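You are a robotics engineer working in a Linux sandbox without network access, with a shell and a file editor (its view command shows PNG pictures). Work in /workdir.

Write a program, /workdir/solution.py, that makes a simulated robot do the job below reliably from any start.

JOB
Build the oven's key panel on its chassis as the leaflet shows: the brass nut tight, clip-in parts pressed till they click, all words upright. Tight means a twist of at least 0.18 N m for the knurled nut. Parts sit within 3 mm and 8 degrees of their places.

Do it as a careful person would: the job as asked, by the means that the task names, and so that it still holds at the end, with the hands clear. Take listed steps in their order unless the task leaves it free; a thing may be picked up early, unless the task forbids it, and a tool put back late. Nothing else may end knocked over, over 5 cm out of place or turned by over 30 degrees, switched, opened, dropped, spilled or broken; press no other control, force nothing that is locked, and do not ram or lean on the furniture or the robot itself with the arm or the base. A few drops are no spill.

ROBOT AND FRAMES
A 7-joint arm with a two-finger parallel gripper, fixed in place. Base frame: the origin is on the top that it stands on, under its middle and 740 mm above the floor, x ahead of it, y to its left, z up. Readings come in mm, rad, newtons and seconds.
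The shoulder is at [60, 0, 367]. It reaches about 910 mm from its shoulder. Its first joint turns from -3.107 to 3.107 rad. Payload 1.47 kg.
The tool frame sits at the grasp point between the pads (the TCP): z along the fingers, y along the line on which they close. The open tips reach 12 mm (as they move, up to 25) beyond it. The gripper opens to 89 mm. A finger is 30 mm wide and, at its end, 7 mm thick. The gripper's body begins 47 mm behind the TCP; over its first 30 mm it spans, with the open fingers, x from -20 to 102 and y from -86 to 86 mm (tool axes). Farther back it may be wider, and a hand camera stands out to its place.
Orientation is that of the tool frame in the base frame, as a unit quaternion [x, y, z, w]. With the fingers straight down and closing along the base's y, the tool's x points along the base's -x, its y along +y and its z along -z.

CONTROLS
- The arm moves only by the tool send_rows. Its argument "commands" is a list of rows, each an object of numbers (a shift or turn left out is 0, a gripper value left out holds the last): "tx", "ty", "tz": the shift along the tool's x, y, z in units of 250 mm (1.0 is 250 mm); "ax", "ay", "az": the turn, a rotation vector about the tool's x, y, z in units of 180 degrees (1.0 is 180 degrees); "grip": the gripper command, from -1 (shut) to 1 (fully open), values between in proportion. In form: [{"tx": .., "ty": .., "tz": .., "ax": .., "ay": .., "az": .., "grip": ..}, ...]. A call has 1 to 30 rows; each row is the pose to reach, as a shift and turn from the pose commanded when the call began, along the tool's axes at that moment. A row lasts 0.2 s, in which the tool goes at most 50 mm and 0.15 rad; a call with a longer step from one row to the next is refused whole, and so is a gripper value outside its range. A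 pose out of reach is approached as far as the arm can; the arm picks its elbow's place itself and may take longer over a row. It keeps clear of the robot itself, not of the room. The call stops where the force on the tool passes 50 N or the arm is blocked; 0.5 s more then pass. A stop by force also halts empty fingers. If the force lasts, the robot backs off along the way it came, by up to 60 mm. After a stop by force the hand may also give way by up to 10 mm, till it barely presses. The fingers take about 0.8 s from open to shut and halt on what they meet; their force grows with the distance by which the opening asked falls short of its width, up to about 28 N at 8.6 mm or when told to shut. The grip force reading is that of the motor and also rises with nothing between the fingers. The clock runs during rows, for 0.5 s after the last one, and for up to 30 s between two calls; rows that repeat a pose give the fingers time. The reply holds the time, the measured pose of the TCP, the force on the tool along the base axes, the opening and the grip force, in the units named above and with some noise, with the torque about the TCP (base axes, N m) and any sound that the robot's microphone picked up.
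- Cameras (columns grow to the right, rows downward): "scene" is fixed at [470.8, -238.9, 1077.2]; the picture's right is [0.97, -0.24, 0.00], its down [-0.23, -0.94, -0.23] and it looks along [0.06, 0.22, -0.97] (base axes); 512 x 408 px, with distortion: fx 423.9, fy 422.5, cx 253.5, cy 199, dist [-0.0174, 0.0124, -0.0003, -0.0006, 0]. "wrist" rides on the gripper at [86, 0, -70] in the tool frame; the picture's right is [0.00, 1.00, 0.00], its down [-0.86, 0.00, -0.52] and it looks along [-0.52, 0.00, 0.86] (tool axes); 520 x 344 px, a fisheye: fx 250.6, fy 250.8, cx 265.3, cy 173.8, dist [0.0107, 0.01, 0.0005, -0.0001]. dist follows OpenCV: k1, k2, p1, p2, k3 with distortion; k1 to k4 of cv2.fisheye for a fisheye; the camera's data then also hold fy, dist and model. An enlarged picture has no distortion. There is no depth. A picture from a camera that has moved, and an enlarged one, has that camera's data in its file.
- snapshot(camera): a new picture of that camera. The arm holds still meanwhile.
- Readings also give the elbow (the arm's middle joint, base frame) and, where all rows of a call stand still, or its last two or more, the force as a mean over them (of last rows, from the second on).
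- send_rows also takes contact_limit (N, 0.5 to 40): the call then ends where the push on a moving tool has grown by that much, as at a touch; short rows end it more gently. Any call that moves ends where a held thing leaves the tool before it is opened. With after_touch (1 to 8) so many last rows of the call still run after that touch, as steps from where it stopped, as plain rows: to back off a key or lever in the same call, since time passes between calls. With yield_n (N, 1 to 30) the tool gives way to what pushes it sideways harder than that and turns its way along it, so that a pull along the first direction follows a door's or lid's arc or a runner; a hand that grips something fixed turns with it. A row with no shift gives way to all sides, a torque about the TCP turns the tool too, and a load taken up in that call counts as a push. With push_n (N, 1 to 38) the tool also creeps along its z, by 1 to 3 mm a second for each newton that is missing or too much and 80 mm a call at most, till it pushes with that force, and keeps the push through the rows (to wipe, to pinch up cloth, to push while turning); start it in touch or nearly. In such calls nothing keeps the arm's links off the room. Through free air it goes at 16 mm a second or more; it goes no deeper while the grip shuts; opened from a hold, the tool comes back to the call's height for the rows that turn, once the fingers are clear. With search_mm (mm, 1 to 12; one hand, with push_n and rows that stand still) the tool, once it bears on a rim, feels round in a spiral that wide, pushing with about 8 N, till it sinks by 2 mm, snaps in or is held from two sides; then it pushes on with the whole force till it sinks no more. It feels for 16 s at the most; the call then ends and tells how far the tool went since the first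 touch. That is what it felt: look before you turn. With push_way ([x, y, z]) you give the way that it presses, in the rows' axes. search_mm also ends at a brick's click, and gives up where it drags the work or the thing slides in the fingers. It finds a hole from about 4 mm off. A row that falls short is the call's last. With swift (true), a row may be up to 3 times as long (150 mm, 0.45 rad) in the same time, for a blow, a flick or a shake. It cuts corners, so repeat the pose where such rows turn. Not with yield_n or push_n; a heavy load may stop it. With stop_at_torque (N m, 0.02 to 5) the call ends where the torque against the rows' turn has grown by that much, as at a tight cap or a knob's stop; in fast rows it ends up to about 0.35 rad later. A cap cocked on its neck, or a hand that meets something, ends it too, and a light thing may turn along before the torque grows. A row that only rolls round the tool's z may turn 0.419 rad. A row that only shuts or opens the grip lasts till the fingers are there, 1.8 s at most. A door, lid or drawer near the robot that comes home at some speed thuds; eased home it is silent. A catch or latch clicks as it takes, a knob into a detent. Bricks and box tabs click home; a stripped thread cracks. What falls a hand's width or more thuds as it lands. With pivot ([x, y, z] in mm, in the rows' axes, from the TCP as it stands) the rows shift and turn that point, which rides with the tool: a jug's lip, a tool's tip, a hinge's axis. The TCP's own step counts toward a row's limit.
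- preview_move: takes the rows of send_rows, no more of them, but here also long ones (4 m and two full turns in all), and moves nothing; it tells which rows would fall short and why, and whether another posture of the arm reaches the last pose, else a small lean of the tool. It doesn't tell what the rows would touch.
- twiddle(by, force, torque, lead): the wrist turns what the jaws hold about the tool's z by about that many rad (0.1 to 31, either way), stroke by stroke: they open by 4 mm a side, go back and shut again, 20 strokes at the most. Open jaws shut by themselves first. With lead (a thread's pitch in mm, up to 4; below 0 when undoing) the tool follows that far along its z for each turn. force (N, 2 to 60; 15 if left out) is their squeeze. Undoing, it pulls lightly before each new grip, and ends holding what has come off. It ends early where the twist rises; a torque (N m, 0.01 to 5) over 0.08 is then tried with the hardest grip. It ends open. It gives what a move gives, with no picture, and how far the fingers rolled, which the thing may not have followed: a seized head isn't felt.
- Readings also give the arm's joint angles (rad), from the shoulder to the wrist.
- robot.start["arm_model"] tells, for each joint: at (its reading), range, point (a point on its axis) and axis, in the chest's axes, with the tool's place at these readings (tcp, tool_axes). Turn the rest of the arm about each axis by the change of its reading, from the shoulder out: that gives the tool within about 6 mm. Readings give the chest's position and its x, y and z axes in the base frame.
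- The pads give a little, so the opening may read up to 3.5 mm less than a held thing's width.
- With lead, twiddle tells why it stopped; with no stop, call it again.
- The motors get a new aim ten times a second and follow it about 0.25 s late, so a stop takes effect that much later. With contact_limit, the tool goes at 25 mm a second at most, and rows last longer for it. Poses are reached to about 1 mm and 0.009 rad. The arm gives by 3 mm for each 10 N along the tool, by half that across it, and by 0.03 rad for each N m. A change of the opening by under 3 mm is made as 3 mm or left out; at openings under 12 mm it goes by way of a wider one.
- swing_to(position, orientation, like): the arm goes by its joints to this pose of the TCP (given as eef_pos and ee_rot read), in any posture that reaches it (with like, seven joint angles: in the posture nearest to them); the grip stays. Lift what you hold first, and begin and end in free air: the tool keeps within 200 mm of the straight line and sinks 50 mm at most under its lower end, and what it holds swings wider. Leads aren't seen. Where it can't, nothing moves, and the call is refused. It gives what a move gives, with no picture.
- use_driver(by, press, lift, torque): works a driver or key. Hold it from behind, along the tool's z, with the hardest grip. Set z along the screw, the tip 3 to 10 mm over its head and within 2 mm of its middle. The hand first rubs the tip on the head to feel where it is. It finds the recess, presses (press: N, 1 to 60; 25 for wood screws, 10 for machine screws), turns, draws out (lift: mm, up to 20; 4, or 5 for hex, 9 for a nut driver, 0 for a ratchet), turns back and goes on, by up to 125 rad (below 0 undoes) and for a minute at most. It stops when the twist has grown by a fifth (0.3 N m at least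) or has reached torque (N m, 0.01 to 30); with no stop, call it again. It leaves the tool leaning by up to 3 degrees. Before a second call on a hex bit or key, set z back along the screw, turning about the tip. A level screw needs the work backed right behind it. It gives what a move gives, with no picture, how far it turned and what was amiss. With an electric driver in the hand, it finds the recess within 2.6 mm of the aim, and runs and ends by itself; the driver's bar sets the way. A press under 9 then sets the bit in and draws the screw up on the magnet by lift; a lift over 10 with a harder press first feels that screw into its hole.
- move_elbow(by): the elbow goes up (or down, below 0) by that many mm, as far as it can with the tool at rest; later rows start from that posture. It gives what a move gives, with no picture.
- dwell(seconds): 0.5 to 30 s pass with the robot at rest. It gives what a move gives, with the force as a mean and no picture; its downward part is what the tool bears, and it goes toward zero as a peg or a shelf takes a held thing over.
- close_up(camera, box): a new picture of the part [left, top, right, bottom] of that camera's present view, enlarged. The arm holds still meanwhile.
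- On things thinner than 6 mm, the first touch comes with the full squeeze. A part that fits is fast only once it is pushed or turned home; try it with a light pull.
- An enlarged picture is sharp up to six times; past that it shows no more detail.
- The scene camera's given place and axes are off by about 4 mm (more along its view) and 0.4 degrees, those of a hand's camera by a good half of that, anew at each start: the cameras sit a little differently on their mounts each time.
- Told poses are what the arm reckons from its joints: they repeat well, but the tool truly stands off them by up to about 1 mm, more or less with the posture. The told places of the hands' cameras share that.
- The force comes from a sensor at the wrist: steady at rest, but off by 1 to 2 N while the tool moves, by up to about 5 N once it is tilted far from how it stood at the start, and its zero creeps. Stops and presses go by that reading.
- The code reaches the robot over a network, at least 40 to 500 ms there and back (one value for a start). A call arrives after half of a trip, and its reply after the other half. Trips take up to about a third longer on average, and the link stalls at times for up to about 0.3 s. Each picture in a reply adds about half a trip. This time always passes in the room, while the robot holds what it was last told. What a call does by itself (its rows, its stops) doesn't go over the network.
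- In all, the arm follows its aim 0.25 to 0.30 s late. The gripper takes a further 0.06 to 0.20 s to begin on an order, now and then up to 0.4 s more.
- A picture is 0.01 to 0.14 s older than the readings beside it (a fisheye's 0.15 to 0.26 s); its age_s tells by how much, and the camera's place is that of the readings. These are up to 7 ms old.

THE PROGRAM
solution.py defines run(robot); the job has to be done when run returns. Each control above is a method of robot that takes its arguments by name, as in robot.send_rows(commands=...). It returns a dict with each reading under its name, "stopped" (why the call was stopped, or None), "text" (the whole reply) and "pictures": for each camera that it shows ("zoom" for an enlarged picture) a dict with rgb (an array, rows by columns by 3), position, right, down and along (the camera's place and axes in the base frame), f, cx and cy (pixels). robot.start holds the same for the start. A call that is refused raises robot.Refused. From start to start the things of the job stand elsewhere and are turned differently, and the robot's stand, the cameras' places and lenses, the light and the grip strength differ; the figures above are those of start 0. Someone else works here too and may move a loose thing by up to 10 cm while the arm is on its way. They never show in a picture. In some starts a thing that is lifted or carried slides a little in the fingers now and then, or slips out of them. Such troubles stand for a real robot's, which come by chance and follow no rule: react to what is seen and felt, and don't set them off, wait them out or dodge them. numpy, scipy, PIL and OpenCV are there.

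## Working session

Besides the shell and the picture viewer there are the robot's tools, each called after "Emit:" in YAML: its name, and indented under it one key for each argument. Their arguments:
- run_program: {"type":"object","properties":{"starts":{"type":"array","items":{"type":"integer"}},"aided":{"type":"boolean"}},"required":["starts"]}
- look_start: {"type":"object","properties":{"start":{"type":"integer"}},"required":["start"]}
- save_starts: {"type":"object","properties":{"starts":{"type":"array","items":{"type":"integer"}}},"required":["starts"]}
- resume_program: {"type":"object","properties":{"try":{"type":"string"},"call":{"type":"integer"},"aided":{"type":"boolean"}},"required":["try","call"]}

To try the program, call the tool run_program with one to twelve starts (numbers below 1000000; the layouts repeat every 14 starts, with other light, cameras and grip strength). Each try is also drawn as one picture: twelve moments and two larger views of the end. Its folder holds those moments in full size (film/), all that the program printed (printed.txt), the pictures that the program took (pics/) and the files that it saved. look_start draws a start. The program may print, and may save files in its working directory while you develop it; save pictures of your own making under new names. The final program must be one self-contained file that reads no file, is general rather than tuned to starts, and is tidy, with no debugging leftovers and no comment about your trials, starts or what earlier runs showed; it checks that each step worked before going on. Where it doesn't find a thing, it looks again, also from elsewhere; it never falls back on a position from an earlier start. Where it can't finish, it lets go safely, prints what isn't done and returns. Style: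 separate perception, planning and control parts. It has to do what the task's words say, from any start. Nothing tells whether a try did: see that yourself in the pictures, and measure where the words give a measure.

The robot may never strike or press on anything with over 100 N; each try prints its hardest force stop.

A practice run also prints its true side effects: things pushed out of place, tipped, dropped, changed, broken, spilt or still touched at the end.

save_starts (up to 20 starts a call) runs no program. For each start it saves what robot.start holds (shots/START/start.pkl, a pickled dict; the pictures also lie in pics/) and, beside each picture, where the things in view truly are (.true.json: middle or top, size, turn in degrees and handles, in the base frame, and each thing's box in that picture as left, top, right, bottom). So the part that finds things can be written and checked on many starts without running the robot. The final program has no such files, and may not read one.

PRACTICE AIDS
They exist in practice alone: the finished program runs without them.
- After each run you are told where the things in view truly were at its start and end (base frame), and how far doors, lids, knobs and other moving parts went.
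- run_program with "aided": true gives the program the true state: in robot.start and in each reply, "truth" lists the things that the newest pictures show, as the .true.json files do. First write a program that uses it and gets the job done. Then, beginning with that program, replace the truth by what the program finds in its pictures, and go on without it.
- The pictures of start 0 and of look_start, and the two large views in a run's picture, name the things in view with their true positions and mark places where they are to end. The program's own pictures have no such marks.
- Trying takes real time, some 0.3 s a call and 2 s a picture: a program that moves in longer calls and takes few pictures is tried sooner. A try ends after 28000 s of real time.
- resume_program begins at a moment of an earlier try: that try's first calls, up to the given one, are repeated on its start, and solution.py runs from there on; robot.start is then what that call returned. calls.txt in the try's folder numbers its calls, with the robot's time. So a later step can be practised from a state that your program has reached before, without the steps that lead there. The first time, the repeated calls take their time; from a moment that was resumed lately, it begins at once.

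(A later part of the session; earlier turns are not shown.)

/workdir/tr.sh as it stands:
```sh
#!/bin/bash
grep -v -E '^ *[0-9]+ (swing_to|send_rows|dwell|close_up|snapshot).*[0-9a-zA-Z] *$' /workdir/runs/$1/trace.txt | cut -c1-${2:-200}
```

Emit:
run_program:
  starts: [28,29,31,33,35,36]
  aided: true

```text
start 28: the program ran to its end; ended at 322 s after 119 calls; force stops 0; side effects: none; picture: runs/017_start28/film.png
truly, at the start (base frame, mm): scale ring middle [666.0, -140.0, 4.0], turned -133.0 degrees; coil spring middle [357.0, 104.0, 7.0], turned -128.0 degrees; coil spring middle [382.0, -185.0, 7.0], turned 143.0 degrees; display board middle [437.0, 72.0, 8.0], turned 54.0 degrees; display cover middle [278.0, 84.0, 10.0], turned 118.0 degrees; switch board middle [224.0, -107.0, 6.0], turned 50.0 degrees; key frame middle [359.0, -79.0, 9.0], turned 104.0 degrees; thaw key cap middle [649.0, -8.0, 8.0], turned -150.0 degrees; power key cap middle [627.0, 183.0, 8.0], turned 52.0 degrees; timer key cap middle [784.0, 49.0, 8.0], turned -6.0 degrees; minus key cap middle [717.0, 50.0, 8.0], turned 141.0 degrees; plate key cap middle [437.0, -48.0, 8.0], turned -118.0 degrees; plus key cap middle [471.0, -68.0, 8.0], turned -94.0 degrees; round beeper middle [465.0, 4.0, 7.0], turned -56.0 degrees; knurled nut middle [774.0, -69.0, 5.0], turned -44.0 degrees; timer knob middle [748.0, 166.0, 11.0], turned -39.0 degrees
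truly, at the end (base frame, mm): scale ring middle [550.0, -27.0, 28.0], turned -179.0 degrees; coil spring middle [357.0, 104.0, 7.0], turned -128.0 degrees; coil spring middle [382.0, -185.0, 7.0], turned 143.0 degrees; display board middle [437.0, 72.0, 8.0], turned 54.0 degrees; display cover middle [278.0, 84.0, 10.0], turned 118.0 degrees; switch board middle [224.0, -107.0, 6.0], turned 50.0 degrees; key frame middle [359.0, -79.0, 9.0], turned 104.0 degrees; thaw key cap middle [649.0, -8.0, 8.0], turned -150.0 degrees; power key cap middle [627.0, 183.0, 8.0], turned 52.0 degrees; timer key cap middle [784.0, 49.0, 8.0], turned -6.0 degrees; minus key cap middle [717.0, 50.0, 8.0], turned 141.0 degrees; plate key cap middle [437.0, -48.0, 8.0], turned -118.0 degrees; plus key cap middle [471.0, -68.0, 8.0], turned -94.0 degrees; round beeper middle [465.0, 4.0, 7.0], turned -56.0 degrees; timer knob middle [550.0, -27.0, 43.0], turned 66.0 degrees; stop key cap middle [851.0, -51.0, 9.0], turned 66.0 degrees

start 29: the program ran to its end; ended at 382 s after 125 calls; force stops 0; side effects: none; picture: runs/017_start29/film.png
truly, at the start (base frame, mm): scale ring middle [690.0, 50.0, 4.0], turned -49.0 degrees; coil spring middle [358.0, 26.0, 7.0], turned 109.0 degrees; display board middle [350.0, 145.0, 8.0], turned -58.0 degrees; display cover middle [148.0, 371.0, 10.0], turned 85.0 degrees; switch board middle [185.0, 196.0, 6.0], turned -120.0 degrees; key frame middle [261.0, 29.0, 9.0], turned -175.0 degrees; thaw key cap middle [630.0, 275.0, 8.0], turned 90.0 degrees; power key cap middle [412.0, -74.0, 8.0], turned -112.0 degrees; timer key cap middle [599.0, 107.0, 8.0], turned -108.0 degrees; minus key cap middle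 [688.0, -18.0, 8.0], turned 156.0 degrees; plate key cap middle [539.0, 98.0, 8.0], turned -33.0 degrees; plus key cap middle [740.0, 288.0, 8.0], turned -169.0 degrees; round beeper middle [248.0, 175.0, 7.0], turned -82.0 degrees; knurled nut middle [788.0, 257.0, 5.0], turned 88.0 degrees; timer knob middle [783.0, 73.0, 11.0], turned 60.0 degrees; stop key cap middle [627.0, 60.0, 9.0], turned 124.0 degrees
truly, at the end (base frame, mm): scale ring middle [450.0, 73.0, 28.0], turned -121.0 degrees; coil spring middle [497.0, -34.0, 7.0], turned 55.0 degrees; coil spring middle [358.0, 26.0, 7.0], turned 109.0 degrees; display board middle [350.0, 145.0, 8.0], turned -58.0 degrees; display cover middle [148.0, 371.0, 10.0], turned 85.0 degrees; switch board middle [185.0, 196.0, 6.0], turned -120.0 degrees; key frame middle [261.0, 29.0, 9.0], turned -175.0 degrees; thaw key cap middle [630.0, 275.0, 8.0], turned 90.0 degrees; power key cap middle [412.0, -74.0, 8.0], turned -112.0 degrees; timer key cap middle [599.0, 107.0, 8.0], turned -108.0 degrees; minus key cap middle [688.0, -18.0, 8.0], turned 156.0 degrees; plate key cap middle [539.0, 98.0, 8.0], turned -33.0 degrees; plus key cap middle [740.0, 288.0, 8.0], turned -169.0 degrees; timer knob middle [450.0, 73.0, 43.0], turned -165.0 degrees; stop key cap middle [627.0, 60.0, 9.0], turned 124.0 degrees; start key cap middle [651.0, 217.0, 9.0], turned -90.0 degrees

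start 31: the program ran to its end; ended at 341 s after 114 calls; force stops 0; side effects: none; picture: runs/017_start31/film.png
truly, at the start (base frame, mm): scale ring middle [636.0, 56.0, 4.0], turned -14.0 degrees; coil spring middle [330.0, 130.0, 7.0], turned -94.0 degrees; coil spring middle [528.0, 102.0, 7.0], turned -89.0 degrees; display board middle [167.0, -26.0, 8.0], turned -180.0 degrees; display cover middle [157.0, 258.0, 10.0], turned -77.0 degrees; switch board middle [162.0, 120.0, 6.0], turned -134.0 degrees; key frame middle [277.0, 253.0, 9.0], turned -63.0 degrees; thaw key cap middle [352.0, 198.0, 8.0], turned 34.0 degrees; power key cap middle [735.0, 52.0, 8.0], turned 42.0 degrees; timer key cap middle [605.0, 211.0, 8.0], turned -92.0 degrees; minus key cap middle [681.0, 183.0, 8.0], turned 17.0 degrees; plate key cap middle [438.0, 308.0, 8.0], turned -106.0 degrees; plus key cap middle [747.0, 160.0, 8.0], turned 15.0 degrees; round beeper middle [234.0, -45.0, 7.0], turned -156.0 degrees; knurled nut middle [754.0, 274.0, 5.0], turned -170.0 degrees; timer knob middle [574.0, -55.0, 11.0], turned -117.0 degrees
truly, at the end (base frame, mm): scale ring middle [450.0, 73.0, 28.0], turned -74.0 degrees; coil spring middle [330.0, 130.0, 7.0], turned -94.0 degrees; coil spring middle [528.0, 102.0, 7.0], turned -89.0 degrees; display board middle [167.0, -26.0, 8.0], turned -180.0 degrees; display cover middle [157.0, 258.0, 10.0], turned -77.0 degrees; switch board middle [162.0, 120.0, 6.0], turned -134.0 degrees; key frame middle [277.0, 253.0, 9.0], turned -63.0 degrees; thaw key cap middle [352.0, 198.0, 8.0], turned 34.0 degrees; power key cap middle [735.0, 52.0, 8.0], turned 42.0 degrees; timer key cap middle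 [605.0, 211.0, 8.0], turned -92.0 degrees; minus key cap middle [681.0, 183.0, 8.0], turned 17.0 degrees; plate key cap middle [438.0, 308.0, 8.0], turned -106.0 degrees; plus key cap middle [747.0, 160.0, 8.0], turned 15.0 degrees; round beeper middle [234.0, -45.0, 7.0], turned -156.0 degrees; timer knob middle [450.0, 73.0, 43.0], turned -75.0 degrees; stop key cap middle [790.0, -17.0, 9.0], turned -142.0 degrees

start 33: the program ran to its end; ended at 311 s after 114 calls; force stops 0; side effects: none; picture: runs/017_start33/film.png
truly, at the start (base frame, mm): scale ring middle [748.0, -48.0, 4.0], turned 136.0 degrees; coil spring middle [157.0, -139.0, 7.0], turned -148.0 degrees; coil spring middle [541.0, -79.0, 7.0], turned 174.0 degrees; display board middle [180.0, 237.0, 8.0], turned -34.0 degrees; display cover middle [282.0, 19.0, 10.0], turned -174.0 degrees; switch board middle [252.0, 99.0, 6.0], turned -160.0 degrees; key frame middle [277.0, -87.0, 9.0], turned -127.0 degrees; thaw key cap middle [743.0, 16.0, 8.0], turned 121.0 degrees; power key cap middle [357.0, -132.0, 8.0], turned -145.0 degrees; timer key cap middle [588.0, -6.0, 8.0], turned 32.0 degrees; minus key cap middle [584.0, -49.0, 8.0], turned 164.0 degrees; plate key cap middle [333.0, 91.0, 8.0], turned -60.0 degrees; plus key cap middle [653.0, 42.0, 8.0], turned 95.0 degrees; round beeper middle [447.0, -183.0, 7.0], turned -2.0 degrees; knurled nut middle [596.0, 96.0, 5.0], turned 144.0 degrees; timer knob middle [841.0, -149.0, 11.0], turned 105.0 degrees
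truly, at the end (base frame, mm): scale ring middle [450.0, -27.0, 28.0], turned 47.0 degrees; coil spring middle [541.0, -79.0, 7.0], turned 174.0 degrees; display board middle [180.0, 237.0, 8.0], turned -34.0 degrees; display cover middle [282.0, 19.0, 10.0], turned -174.0 degrees; switch board middle [252.0, 99.0, 6.0], turned -160.0 degrees; key frame middle [277.0, -87.0, 9.0], turned -127.0 degrees; thaw key cap middle [743.0, 16.0, 8.0], turned 121.0 degrees; power key cap middle [357.0, -132.0, 8.0], turned -145.0 degrees; timer key cap middle [588.0, -6.0, 8.0], turned 32.0 degrees; minus key cap middle [584.0, -49.0, 8.0], turned 164.0 degrees; plate key cap middle [333.0, 91.0, 8.0], turned -60.0 degrees; plus key cap middle [653.0, 42.0, 8.0], turned 95.0 degrees; round beeper middle [447.0, -183.0, 7.0], turned -2.0 degrees; timer knob middle [450.0, -27.0, 43.0], turned 135.0 degrees; stop key cap middle [654.0, -78.0, 9.0], turned -141.0 degrees; start key cap middle [455.0, -142.0, 9.0], turned -158.0 degrees

start 35: the program ran to its end; ended at 303 s after 108 calls; force stops 0; side effects: none; picture: runs/017_start35/film.png
truly, at the start (base frame, mm): scale ring middle [664.0, -10.0, 4.0], turned -110.0 degrees; coil spring middle [403.0, 161.0, 7.0], turned 172.0 degrees; coil spring middle [516.0, 227.0, 7.0], turned 101.0 degrees; display board middle [322.0, 6.0, 8.0], turned -40.0 degrees; display cover middle [264.0, 214.0, 10.0], turned 46.0 degrees; switch board middle [295.0, 111.0, 6.0], turned -80.0 degrees; key frame middle [174.0, -46.0, 9.0], turned 6.0 degrees; thaw key cap middle [765.0, 65.0, 8.0], turned -92.0 degrees; power key cap middle [589.0, -87.0, 8.0], turned 67.0 degrees; timer key cap middle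 [597.0, 123.0, 8.0], turned -32.0 degrees; minus key cap middle [755.0, 24.0, 8.0], turned -147.0 degrees; plate key cap middle [625.0, 49.0, 8.0], turned -18.0 degrees; plus key cap middle [400.0, 83.0, 8.0], turned 24.0 degrees; round beeper middle [275.0, -65.0, 7.0], turned 101.0 degrees; knurled nut middle [745.0, 154.0, 5.0], turned -169.0 degrees; timer knob middle [682.0, 152.0, 11.0], turned 179.0 degrees
truly, at the end (base frame, mm): scale ring middle [500.0, 23.0, 28.0], turned 175.0 degrees; coil spring middle [403.0, 161.0, 7.0], turned 172.0 degrees; coil spring middle [516.0, 227.0, 7.0], turned 101.0 degrees; display board middle [322.0, 6.0, 8.0], turned -40.0 degrees; display cover middle [264.0, 214.0, 10.0], turned 46.0 degrees; switch board middle [295.0, 111.0, 6.0], turned -80.0 degrees; key frame middle [174.0, -46.0, 9.0], turned 6.0 degrees; thaw key cap middle [765.0, 65.0, 8.0], turned -92.0 degrees; power key cap middle [589.0, -87.0, 8.0], turned 67.0 degrees; timer key cap middle [597.0, 123.0, 8.0], turned -32.0 degrees; minus key cap middle [755.0, 24.0, 8.0], turned -147.0 degrees; plate key cap middle [625.0, 49.0, 8.0], turned -18.0 degrees; plus key cap middle [400.0, 83.0, 8.0], turned 24.0 degrees; round beeper middle [275.0, -65.0, 7.0], turned 101.0 degrees; timer knob middle [500.0, 23.0, 43.0], turned -105.0 degrees; stop key cap middle [739.0, 271.0, 9.0], turned -111.0 degrees

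start 36: the program ran to its end; ended at 327 s after 115 calls; force stops 0; side effects: none; picture: runs/017_start36/film.png
truly, at the start (base frame, mm): scale ring middle [861.0, 30.0, 4.0], turned 84.0 degrees; coil spring middle [598.0, 247.0, 7.0], turned -44.0 degrees; coil spring middle [242.0, 66.0, 7.0], turned -180.0 degrees; display board middle [410.0, 32.0, 8.0], turned -113.0 degrees; display cover middle [222.0, 147.0, 10.0], turned -6.0 degrees; switch board middle [379.0, -65.0, 6.0], turned -127.0 degrees; key frame middle [217.0, 268.0, 9.0], turned -148.0 degrees; thaw key cap middle [502.0, 245.0, 8.0], turned 13.0 degrees; power key cap middle [748.0, 100.0, 8.0], turned 105.0 degrees; timer key cap middle [642.0, 278.0, 8.0], turned -24.0 degrees; minus key cap middle [822.0, 127.0, 8.0], turned -17.0 degrees; plate key cap middle [676.0, -60.0, 8.0], turned 85.0 degrees; plus key cap middle [775.0, 25.0, 8.0], turned -155.0 degrees; round beeper middle [353.0, -133.0, 7.0], turned 16.0 degrees; knurled nut middle [711.0, 42.0, 5.0], turned 32.0 degrees; timer knob middle [660.0, 117.0, 11.0], turned 70.0 degrees
truly, at the end (base frame, mm): scale ring middle [550.0, 23.0, 28.0], turned 7.0 degrees; coil spring middle [598.0, 247.0, 7.0], turned -44.0 degrees; coil spring middle [242.0, 66.0, 7.0], turned -180.0 degrees; display board middle [410.0, 32.0, 8.0], turned -113.0 degrees; display cover middle [222.0, 147.0, 10.0], turned -6.0 degrees; switch board middle [379.0, -65.0, 6.0], turned -127.0 degrees; key frame middle [217.0, 268.0, 9.0], turned -148.0 degrees; thaw key cap middle [502.0, 245.0, 8.0], turned 13.0 degrees; power key cap middle [748.0, 100.0, 8.0], turned 105.0 degrees; timer key cap middle [642.0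, 278.0, 8.0], turned -24.0 degrees; minus key cap middle [822.0, 127.0, 8.0], turned -17.0 degrees; plate key cap middle [676.0, -60.0, 8.0], turned 85.0 degrees; plus key cap middle [775.0, 25.0, 8.0], turned -155.0 degrees; round beeper middle [353.0, -133.0, 7.0], turned 16.0 degrees; timer knob middle [550.0, 23.0, 43.0], turned -155.0 degrees; stop key cap middle [772.0, -41.0, 9.0], turned 39.0 degrees
```

```bash
cd /workdir; for s in 28 29 31 33 35 36; do echo START $s; ./tr.sh 017_start$s 260 | grep -v -E '^(corr|grasp|==|  sight)'; done
```

```text
START 28
survey: missing []
  base 0.82 0.28 [ 0.13 -0.01  0.1 ]
  >> touch [ 0.16  0.24 15.94] [-0.7  0.   0.5] []
  >> press 7 [-0.73  0.02 12.94] [ 2.7 -0.6  0.4] []
  >> press 7 [-0.87  0.15  9.74] [2.9 0.4 0.3] []
  >> press 7 [-0.79  0.19  7.94] [ 2.9 -0.7  0.7] []
  >> press 7 [-0.77 -0.05  5.34] [2.5 0.6 0.4] []
  >> press 7 [-0.79  0.19  2.24] [ 3.3 -0.3  0.8] []
  >> press 7 [-0.83  0.02  0.34] [ 3.7 -0.6  0.7] []
  >> press 1 [ 0.06  0.24 -0.06] [-0.9  0.3  0.8] []
  done 0.84 0.43 [0.21 0.32 0.41] [-0.05  0.12 -0.  ]
  >> touch [130.31 -39.88 -31.7 ] [-0.1 -0.1 -0.1] []
  base 0.62 0.16 [-0.17  0.04 -0.08]
  >> touch [-0.36 -0.62  6.29] [-0.3  0.1  0.3] []
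  >> press 7 [-0.25 -0.67  6.29] [-0.5 -0.7  5.8] []
  >> press 2 [-0.25 -0.73  6.19] [ 0.7 -0.5  3.3] []
 90 twiddle   insert/screw t=199.7 p=[549.7, -27.2, 61.5] F=[-0.1, 0.1, -0.3] T=[-0.01, -0.02, 0.01] o=38.5 g=0 ['fingers rolled: 19.007', 'strokes: 7']
 92 twiddle   insert/screw t=262.3 p=[550.1, -27.3, 59.1] F=[-0.1, 0.1, -0.2] T=[-0.01, -0.02, 0.01] o=38.5 g=0 ['fingers rolled: 15.882', 'strokes: 6']
 94 twiddle   insert/screw t=287.7 p=[550.1, -27.0, 59.6] F=[0.2, 0.2, -0.1] T=[-0.02, 0.02, 0.0] o=38.5 g=0 STOP ['fingers rolled: 2.339', 'strokes: 3', 'stopped: the twist at the wrist rose to the torque asked for']
  done 0.52 0.57 [0.56 0.18 0.34] [ 0.02 -0.12 -0.  ]
  base 0.56 0.25 [-0.11 -0.11  0.02]
  >> touch [-0.05 -0.22  4.87] [-0.4 -0.4  0.7] []
  >> press 7 [-0.92 -0.32  2.27] [ 2.7 -0.4  0.8] []
  >> press 14 [-1.09 -0.42  0.16] [1.6 0.6 8.9] []
112 send_rows click/press t=314.3 p=[550.0, -27.4, 64.7] F=[0.7, -0.8, 15.4] T=[-0.06, -0.01, 0.0] o=36.6 g=28 ['heard: snap']
  >> press 19 [-0.6  -0.78 -0.94] [ 0.8 -0.8 15.8] ['snap']
  >> press 1 [-0.66 -0.78 -0.83] [2.1 1.4 2.6] ['snap']
  done 0.56 1.00 [ 0.77 -0.26 -0.32] [-0.07  0.23 -0.  ]
START 29
survey: missing []
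  base 0.78 0.28 [-0.08 -0.12  0.05]
  >> touch [-0.15  0.57  0.05] [0.2 0.3 0.4] []
  >> press 7 [ 0.01  0.65 -0.05] [0.9 0.9 6.2] []
  >> press 1 [-0.05  0.57 -0.05] [0.  0.2 0.5] []
  done 0.75 0.43 [-0.38 -0.07  0.42] [-0.03  0.13 -0.  ]
  >> touch [129.84 140.32 -31.52] [0.2 0.1 0.7] []
  base 0.51 0.16 [-0.01 -0.34 -0.02]
  >> touch [ 0.2  -0.16  7.92] [-1.2  0.2  0.5] []
  >> press 7 [-0.79 -0.36  6.42] [1.8 0.9 3.1] []
  >> press 2 [-0.85 -0.21  6.32] [ 1.5 -1.1  2.7] []
 85 twiddle   insert/screw t=221.5 p=[449.9, 72.7, 60.9] F=[-0.3, 0.1, -0.1] T=[-0.03, -0.05, -0.01] o=38.5 g=0 ['fingers rolled: 19.007', 'strokes: 7']
 87 twiddle   insert/screw t=283.2 p=[449.7, 72.6, 60.5] F=[0.0, 0.1, -0.1] T=[-0.03, -0.02, -0.01] o=38.5 g=0 ['fingers rolled: 15.708', 'strokes: 6']
 89 twiddle   insert/screw t=317.2 p=[449.6, 73.1, 59.9] F=[0.0, 0.1, 0.0] T=[-0.02, -0.01, -0.01] o=38.5 g=0 STOP ['fingers rolled: 3.194', 'strokes: 4', 'stopped: the twist at the wrist rose to the torque asked for']
  done 0.58 0.60 [-0.2  -0.08  0.37] [0.07 0.05 0.  ]
  >> touch [145.25 -84.76 -33.58] [-0.2 -0.5  0.2] []
  base 0.52 0.23 [-0.03 -0.09 -0.07]
  >> touch [ 0.44 -0.09  0.42] [-0.2  0.   0.6] []
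  >> press 7 [ 0.54 -0.03  0.32] [0.9 0.5 5.9] []
  >> press 14 [ 0.66 -0.03  0.22] [-0.7 -0.1 14.6] []
118 send_rows click/press t=371.4 p=[449.5, 73.0, 64.6] F=[1.8, -1.6, 17.2] T=[-0.09, 0.13, 0.03] o=35.5 g=28 ['heard: snap']
  >> press 19 [ 0.73  0.11 -0.98] [ 1.5 -1.6 17.3] ['snap']
  >> press 1 [ 0.6   0.17 -0.98] [ 2.2  1.7 -0.4] ['snap']
  done 0.53 1.00 [0.92 0.1  0.09] [ 0.09  0.03 -0.  ]
START 31
survey: missing []
  base 0.83 0.28 [-0.14 -0.13  0.07]
  >> touch [-0.54  0.24  0.36] [-0.2 -0.1  0.1] []
  >> press 7 [-0.54  0.24  0.36] [-1.5 -1.   9.2] []
  >> press 1 [-1.34 -0.56  0.06] [0.7 0.5 0.1] []
  done 0.83 0.46 [-0.35  0.01  0.3 ] [-0.06  0.03 -0.  ]
  >> touch [130.72  64.71 -31.13] [-0.2  0.   0.7] []
  base 0.48 0.15 [-0.78  0.47  0.01]
  >> touch [-0.42 -0.12  8.82] [-0.1 -0.2  0.3] []
  >> press 7 [-1.17 -0.02  6.02] [ 1.4 -1.2  3.3] []
  >> press 2 [-1.22 -0.12  6.12] [ 0.7 -0.9  0.9] []
 85 twiddle   insert/screw t=200.3 p=[449.5, 72.9, 62.3] F=[0.1, -0.2, -0.1] T=[0.02, 0.0, 0.0] o=38.9 g=0 ['fingers rolled: 19.007', 'strokes: 7']
 87 twiddle   insert/screw t=262.3 p=[449.9, 72.9, 60.4] F=[0.1, -0.4, 0.1] T=[0.04, 0.02, -0.01] o=38.9 g=0 ['fingers rolled: 15.708', 'strokes: 6']
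 89 twiddle   insert/screw t=306.4 p=[449.3, 72.8, 58.7] F=[0.2, -0.3, 0.0] T=[0.03, 0.03, 0.0] o=38.5 g=0 STOP ['fingers rolled: 3.892', 'strokes: 5', 'stopped: the twist at the wrist rose to the torque asked for']
  done 0.50 0.59 [0.15 0.28 0.49] [0.16 0.04 0.  ]
  base 0.51 0.22 [-0.41  0.5  -0.02]
  >> touch [-0.53 -0.06  6.09] [-0.3  0.1  0.3] []
  >> press 7 [-1.63 -0.22  3.09] [ 0.3 -1.1  0.2] []
  >> press 14 [-1.57 -0.29  0.69] [ 3.1 -0.1  8.5] []
107 send_rows click/press t=332.6 p=[448.7, 72.9, 65.0] F=[0.2, 0.0, 18.4] T=[-0.09, 0.11, -0.01] o=35.5 g=28 ['heard: snap']
  >> press 19 [-1.51 -0.36 -0.71] [ 0.   0.6 18.4] ['snap']
  >> press 1 [-1.54 -0.36 -0.71] [0.5 0.4 0.2] ['snap']
  done 0.57 1.00 [ 0.64  0.25 -0.2 ] [ 0.06  0.   -0.  ]
START 33
survey: missing []
  base 0.84 0.28 [-0.29 -0.42  0.05]
  >> touch [-0.23  0.16 -0.11] [0.1 0.3 0.7] []
  >> press 7 [-0.23  0.16 -0.11] [-0.4  1.1  7.1] []
  >> press 1 [-0.63  0.46 -0.11] [0.6 0.  0.9] []
  done 0.84 0.42 [-0.66  0.48  0.18] [-0.04 -0.02  0.  ]
  base 0.52 0.15 [-0.18 -0.25 -0.02]
  >> touch [-0.06 -0.16  8.57] [-0.2 -0.2  0.5] []
  >> press 7 [-0.91 -0.06  6.17] [2.8 0.2 1.5] []
  >> press 2 [-0.81 -0.01  6.17] [0.6 0.  3.5] []
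 74 twiddle   insert/screw t=171.3 p=[450.5, -27.5, 61.5] F=[0.0, 0.0, -0.1] T=[0.01, 0.03, 0.01] o=38.8 g=0 ['fingers rolled: 19.007', 'strokes: 7']
 76 twiddle   insert/screw t=233.2 p=[450.7, -27.8, 60.1] F=[0.1, 0.1, -0.2] T=[-0.03, 0.03, 0.0] o=38.4 g=0 ['fingers rolled: 16.057', 'strokes: 6']
 78 twiddle   insert/screw t=258.5 p=[450.5, -26.4, 58.7] F=[-0.1, -0.1, -0.1] T=[0.01, 0.01, 0.01] o=38.4 g=0 STOP ['fingers rolled: 2.304', 'strokes: 3', 'stopped: the twist at the wrist rose to the torque asked for']
  done 0.55 0.60 [0.1  0.01 0.54] [ 0.15 -0.08 -0.  ]
  >> touch [144.14 125.2  -33.14] [-0.4 -0.1  0.9] []
  base 0.54 0.22 [-0.23 -0.18  0.02]
  >> touch [ 0.57 -0.2   0.13] [-0.3 -0.1  0.8] []
  >> press 7 [ 0.16 -0.2   0.13] [ 1.3 -0.1  6. ] []
  >> press 14 [ 0.22 -0.3  -0.07] [-0.7  0.8 14.8] []
107 send_rows click/press t=303.7 p=[449.8, -27.2, 64.9] F=[0.9, -0.2, 16.3] T=[-0.01, 0.09, 0.0] o=36.1 g=28 ['heard: snap']
  >> press 19 [ 0.49 -0.26 -0.87] [ 0.9 -0.3 16.6] ['snap']
  >> press 1 [ 0.62 -0.16 -0.87] [ 2.3 -1.6 -0.3] ['snap']
  done 0.59 1.00 [ 0.86 -0.01 -0.03] [ 0.02 -0.06  0.  ]
START 35
survey: missing []
  base 0.83 0.28 [ 0.17 -0.19  0.  ]
  >> touch [ 0.06  0.08 16.19] [-0.5  0.4  0.2] []
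  >> press 7 [-0.9  -0.   13.49] [2.5 1.  0. ] []
  >> press 7 [-1.13  0.06 10.09] [ 2.6 -0.3  0.7] []
  >> press 7 [-1.03  0.06  7.19] [ 2.7 -0.4  0.7] []
  >> press 7 [-1.    0.2   5.09] [2.8 0.7 1.1] []
  >> press 7 [-1.03  0.06  2.79] [ 2.6 -0.5  0.8] []
  >> press 7 [-1.    0.3   0.59] [3.2 0.7 1.2] []
  >> press 1 [-0.97  0.29  0.39] [1.2 0.1 0. ] []
  done 0.83 0.43 [-0.55  0.5   0.36] [-0.05  0.04 -0.  ]
  base 0.52 0.15 [-0.33  0.15  0.02]
  >> touch [-0.46 -0.03  6.8 ] [-0.3 -0.3  0.5] []
  >> press 7 [-0.4  -0.04  6.8 ] [ 0.6 -0.1  5.2] []
  >> press 2 [-0.4  -0.04  6.8 ] [-1.2 -0.4  3. ] []
 79 twiddle   insert/screw t=182.8 p=[499.8, 22.4, 63.3] F=[0.1, 0.0, 0.2] T=[0.01, 0.02, 0.0] o=38.8 g=0 ['fingers rolled: 19.007', 'strokes: 7']
 81 twiddle   insert/screw t=243.9 p=[499.6, 22.3, 61.3] F=[0.2, 0.2, 0.0] T=[-0.02, 0.03, 0.0] o=38.8 g=0 ['fingers rolled: 15.882', 'strokes: 6']
 83 twiddle   insert/screw t=270.1 p=[499.9, 22.6, 59.6] F=[0.1, 0.2, 0.1] T=[-0.02, 0.01, 0.0] o=39.3 g=0 STOP ['fingers rolled: 2.443', 'strokes: 3', 'stopped: the twist at the wrist rose to the torque asked for']
  done 0.54 0.59 [-0.1  -0.35  0.43] [ 0.1  -0.14 -0.  ]
  base 0.54 0.23 [0.05 0.11 0.07]
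  >> touch [-0.34  0.02  0.26] [0.1 0.  0.4] []
  >> press 7 [-0.15 -0.08  0.16] [0.5 0.1 5.6] []
  >> press 14 [-0.08 -0.08 -0.04] [-1.9 -0.5 14.1] []
101 send_rows click/press t=295.3 p=[500.1, 22.9, 65.2] F=[-0.9, -0.1, 19.0] T=[-0.08, 0.16, 0.01] o=35.5 g=28 ['heard: snap']
  >> press 19 [-0.28  0.02 -0.64] [-0.9 -0.3 19.1] ['snap']
  >> press 1 [-0.18 -0.08 -0.64] [ 2.5  1.1 -0.8] ['snap']
  done 0.57 1.00 [1.08 0.2  0.01] [-0.   -0.15  0.  ]
START 36
survey: missing []
  >> touch [160.5  170.79 -23.93] [-0.7  0.3  1. ] []
  base 0.83 0.29 [ 0.06 -0.03  0.02]
  >> touch [ 0.27  0.49 -0.06] [-0.2  1.1  0.6] []
  >> press 7 [ 0.24  0.5  -0.06] [0.7 0.3 4.9] []
  >> press 1 [-0.03  0.59 -0.06] [1.5 0.4 2.3] []
  done 0.87 0.42 [-0.44  0.27  0.27] [-0.02  0.07 -0.  ]
  base 0.54 0.16 [-0.05 -0.29  0.03]
  >> touch [-0.07  0.09  6.69] [-0.1 -0.1  0.5] []
  >> press 7 [-0.06  0.09  6.69] [0.9 1.  4.9] []
  >> press 2 [-0.11  0.09  6.69] [-0.1 -0.1  4. ] []
 85 twiddle   insert/screw t=204.4 p=[550.4, 23.0, 62.4] F=[0.0, 0.0, -0.1] T=[0.01, 0.0, -0.02] o=38.4 g=0 ['fingers rolled: 19.007', 'strokes: 7']
 87 twiddle   insert/screw t=265.1 p=[549.2, 22.9, 60.7] F=[0.0, 0.2, -0.1] T=[-0.01, 0.01, -0.02] o=38.4 g=0 ['fingers rolled: 15.708', 'strokes: 6']
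 89 twiddle   insert/screw t=290.6 p=[550.2, 23.3, 60.1] F=[-0.1, 0.2, -0.3] T=[-0.02, -0.01, -0.01] o=38.4 g=0 STOP ['fingers rolled: 2.321', 'strokes: 3', 'stopped: the twist at the wrist rose to the torque asked for']
  done 0.58 0.57 [0.33 0.17 0.42] [ 0.1  -0.08 -0.  ]
  base 0.55 0.24 [ 0.17 -0.17  0.06]
  >> touch [0.83 0.23 0.64] [0.4 0.1 1.2] []
  >> press 7 [0.86 0.23 0.54] [ 1.5 -0.2  5.3] []
  >> press 14 [0.96 0.13 0.44] [-0.7  0.8 12.9] []
  >> press 19 [1.08 0.23 0.24] [ 1.6  0.4 16.2] []
108 send_rows click/press t=318.6 p=[550.7, 23.1, 65.3] F=[0.0, 0.2, 21.7] T=[-0.06, 0.06, -0.01] o=36.8 g=28 ['heard: snap']
  >> press 23 [ 1.45  0.23 -0.86] [ 0.   0.3 22.1] ['snap']
  >> press 1 [ 1.26  0.29 -0.86] [0.4 0.1 4.2] ['snap']
  done 0.62 1.00 [ 0.71 -0.38 -0.34] [-0.22  0.17  0.  ]
```

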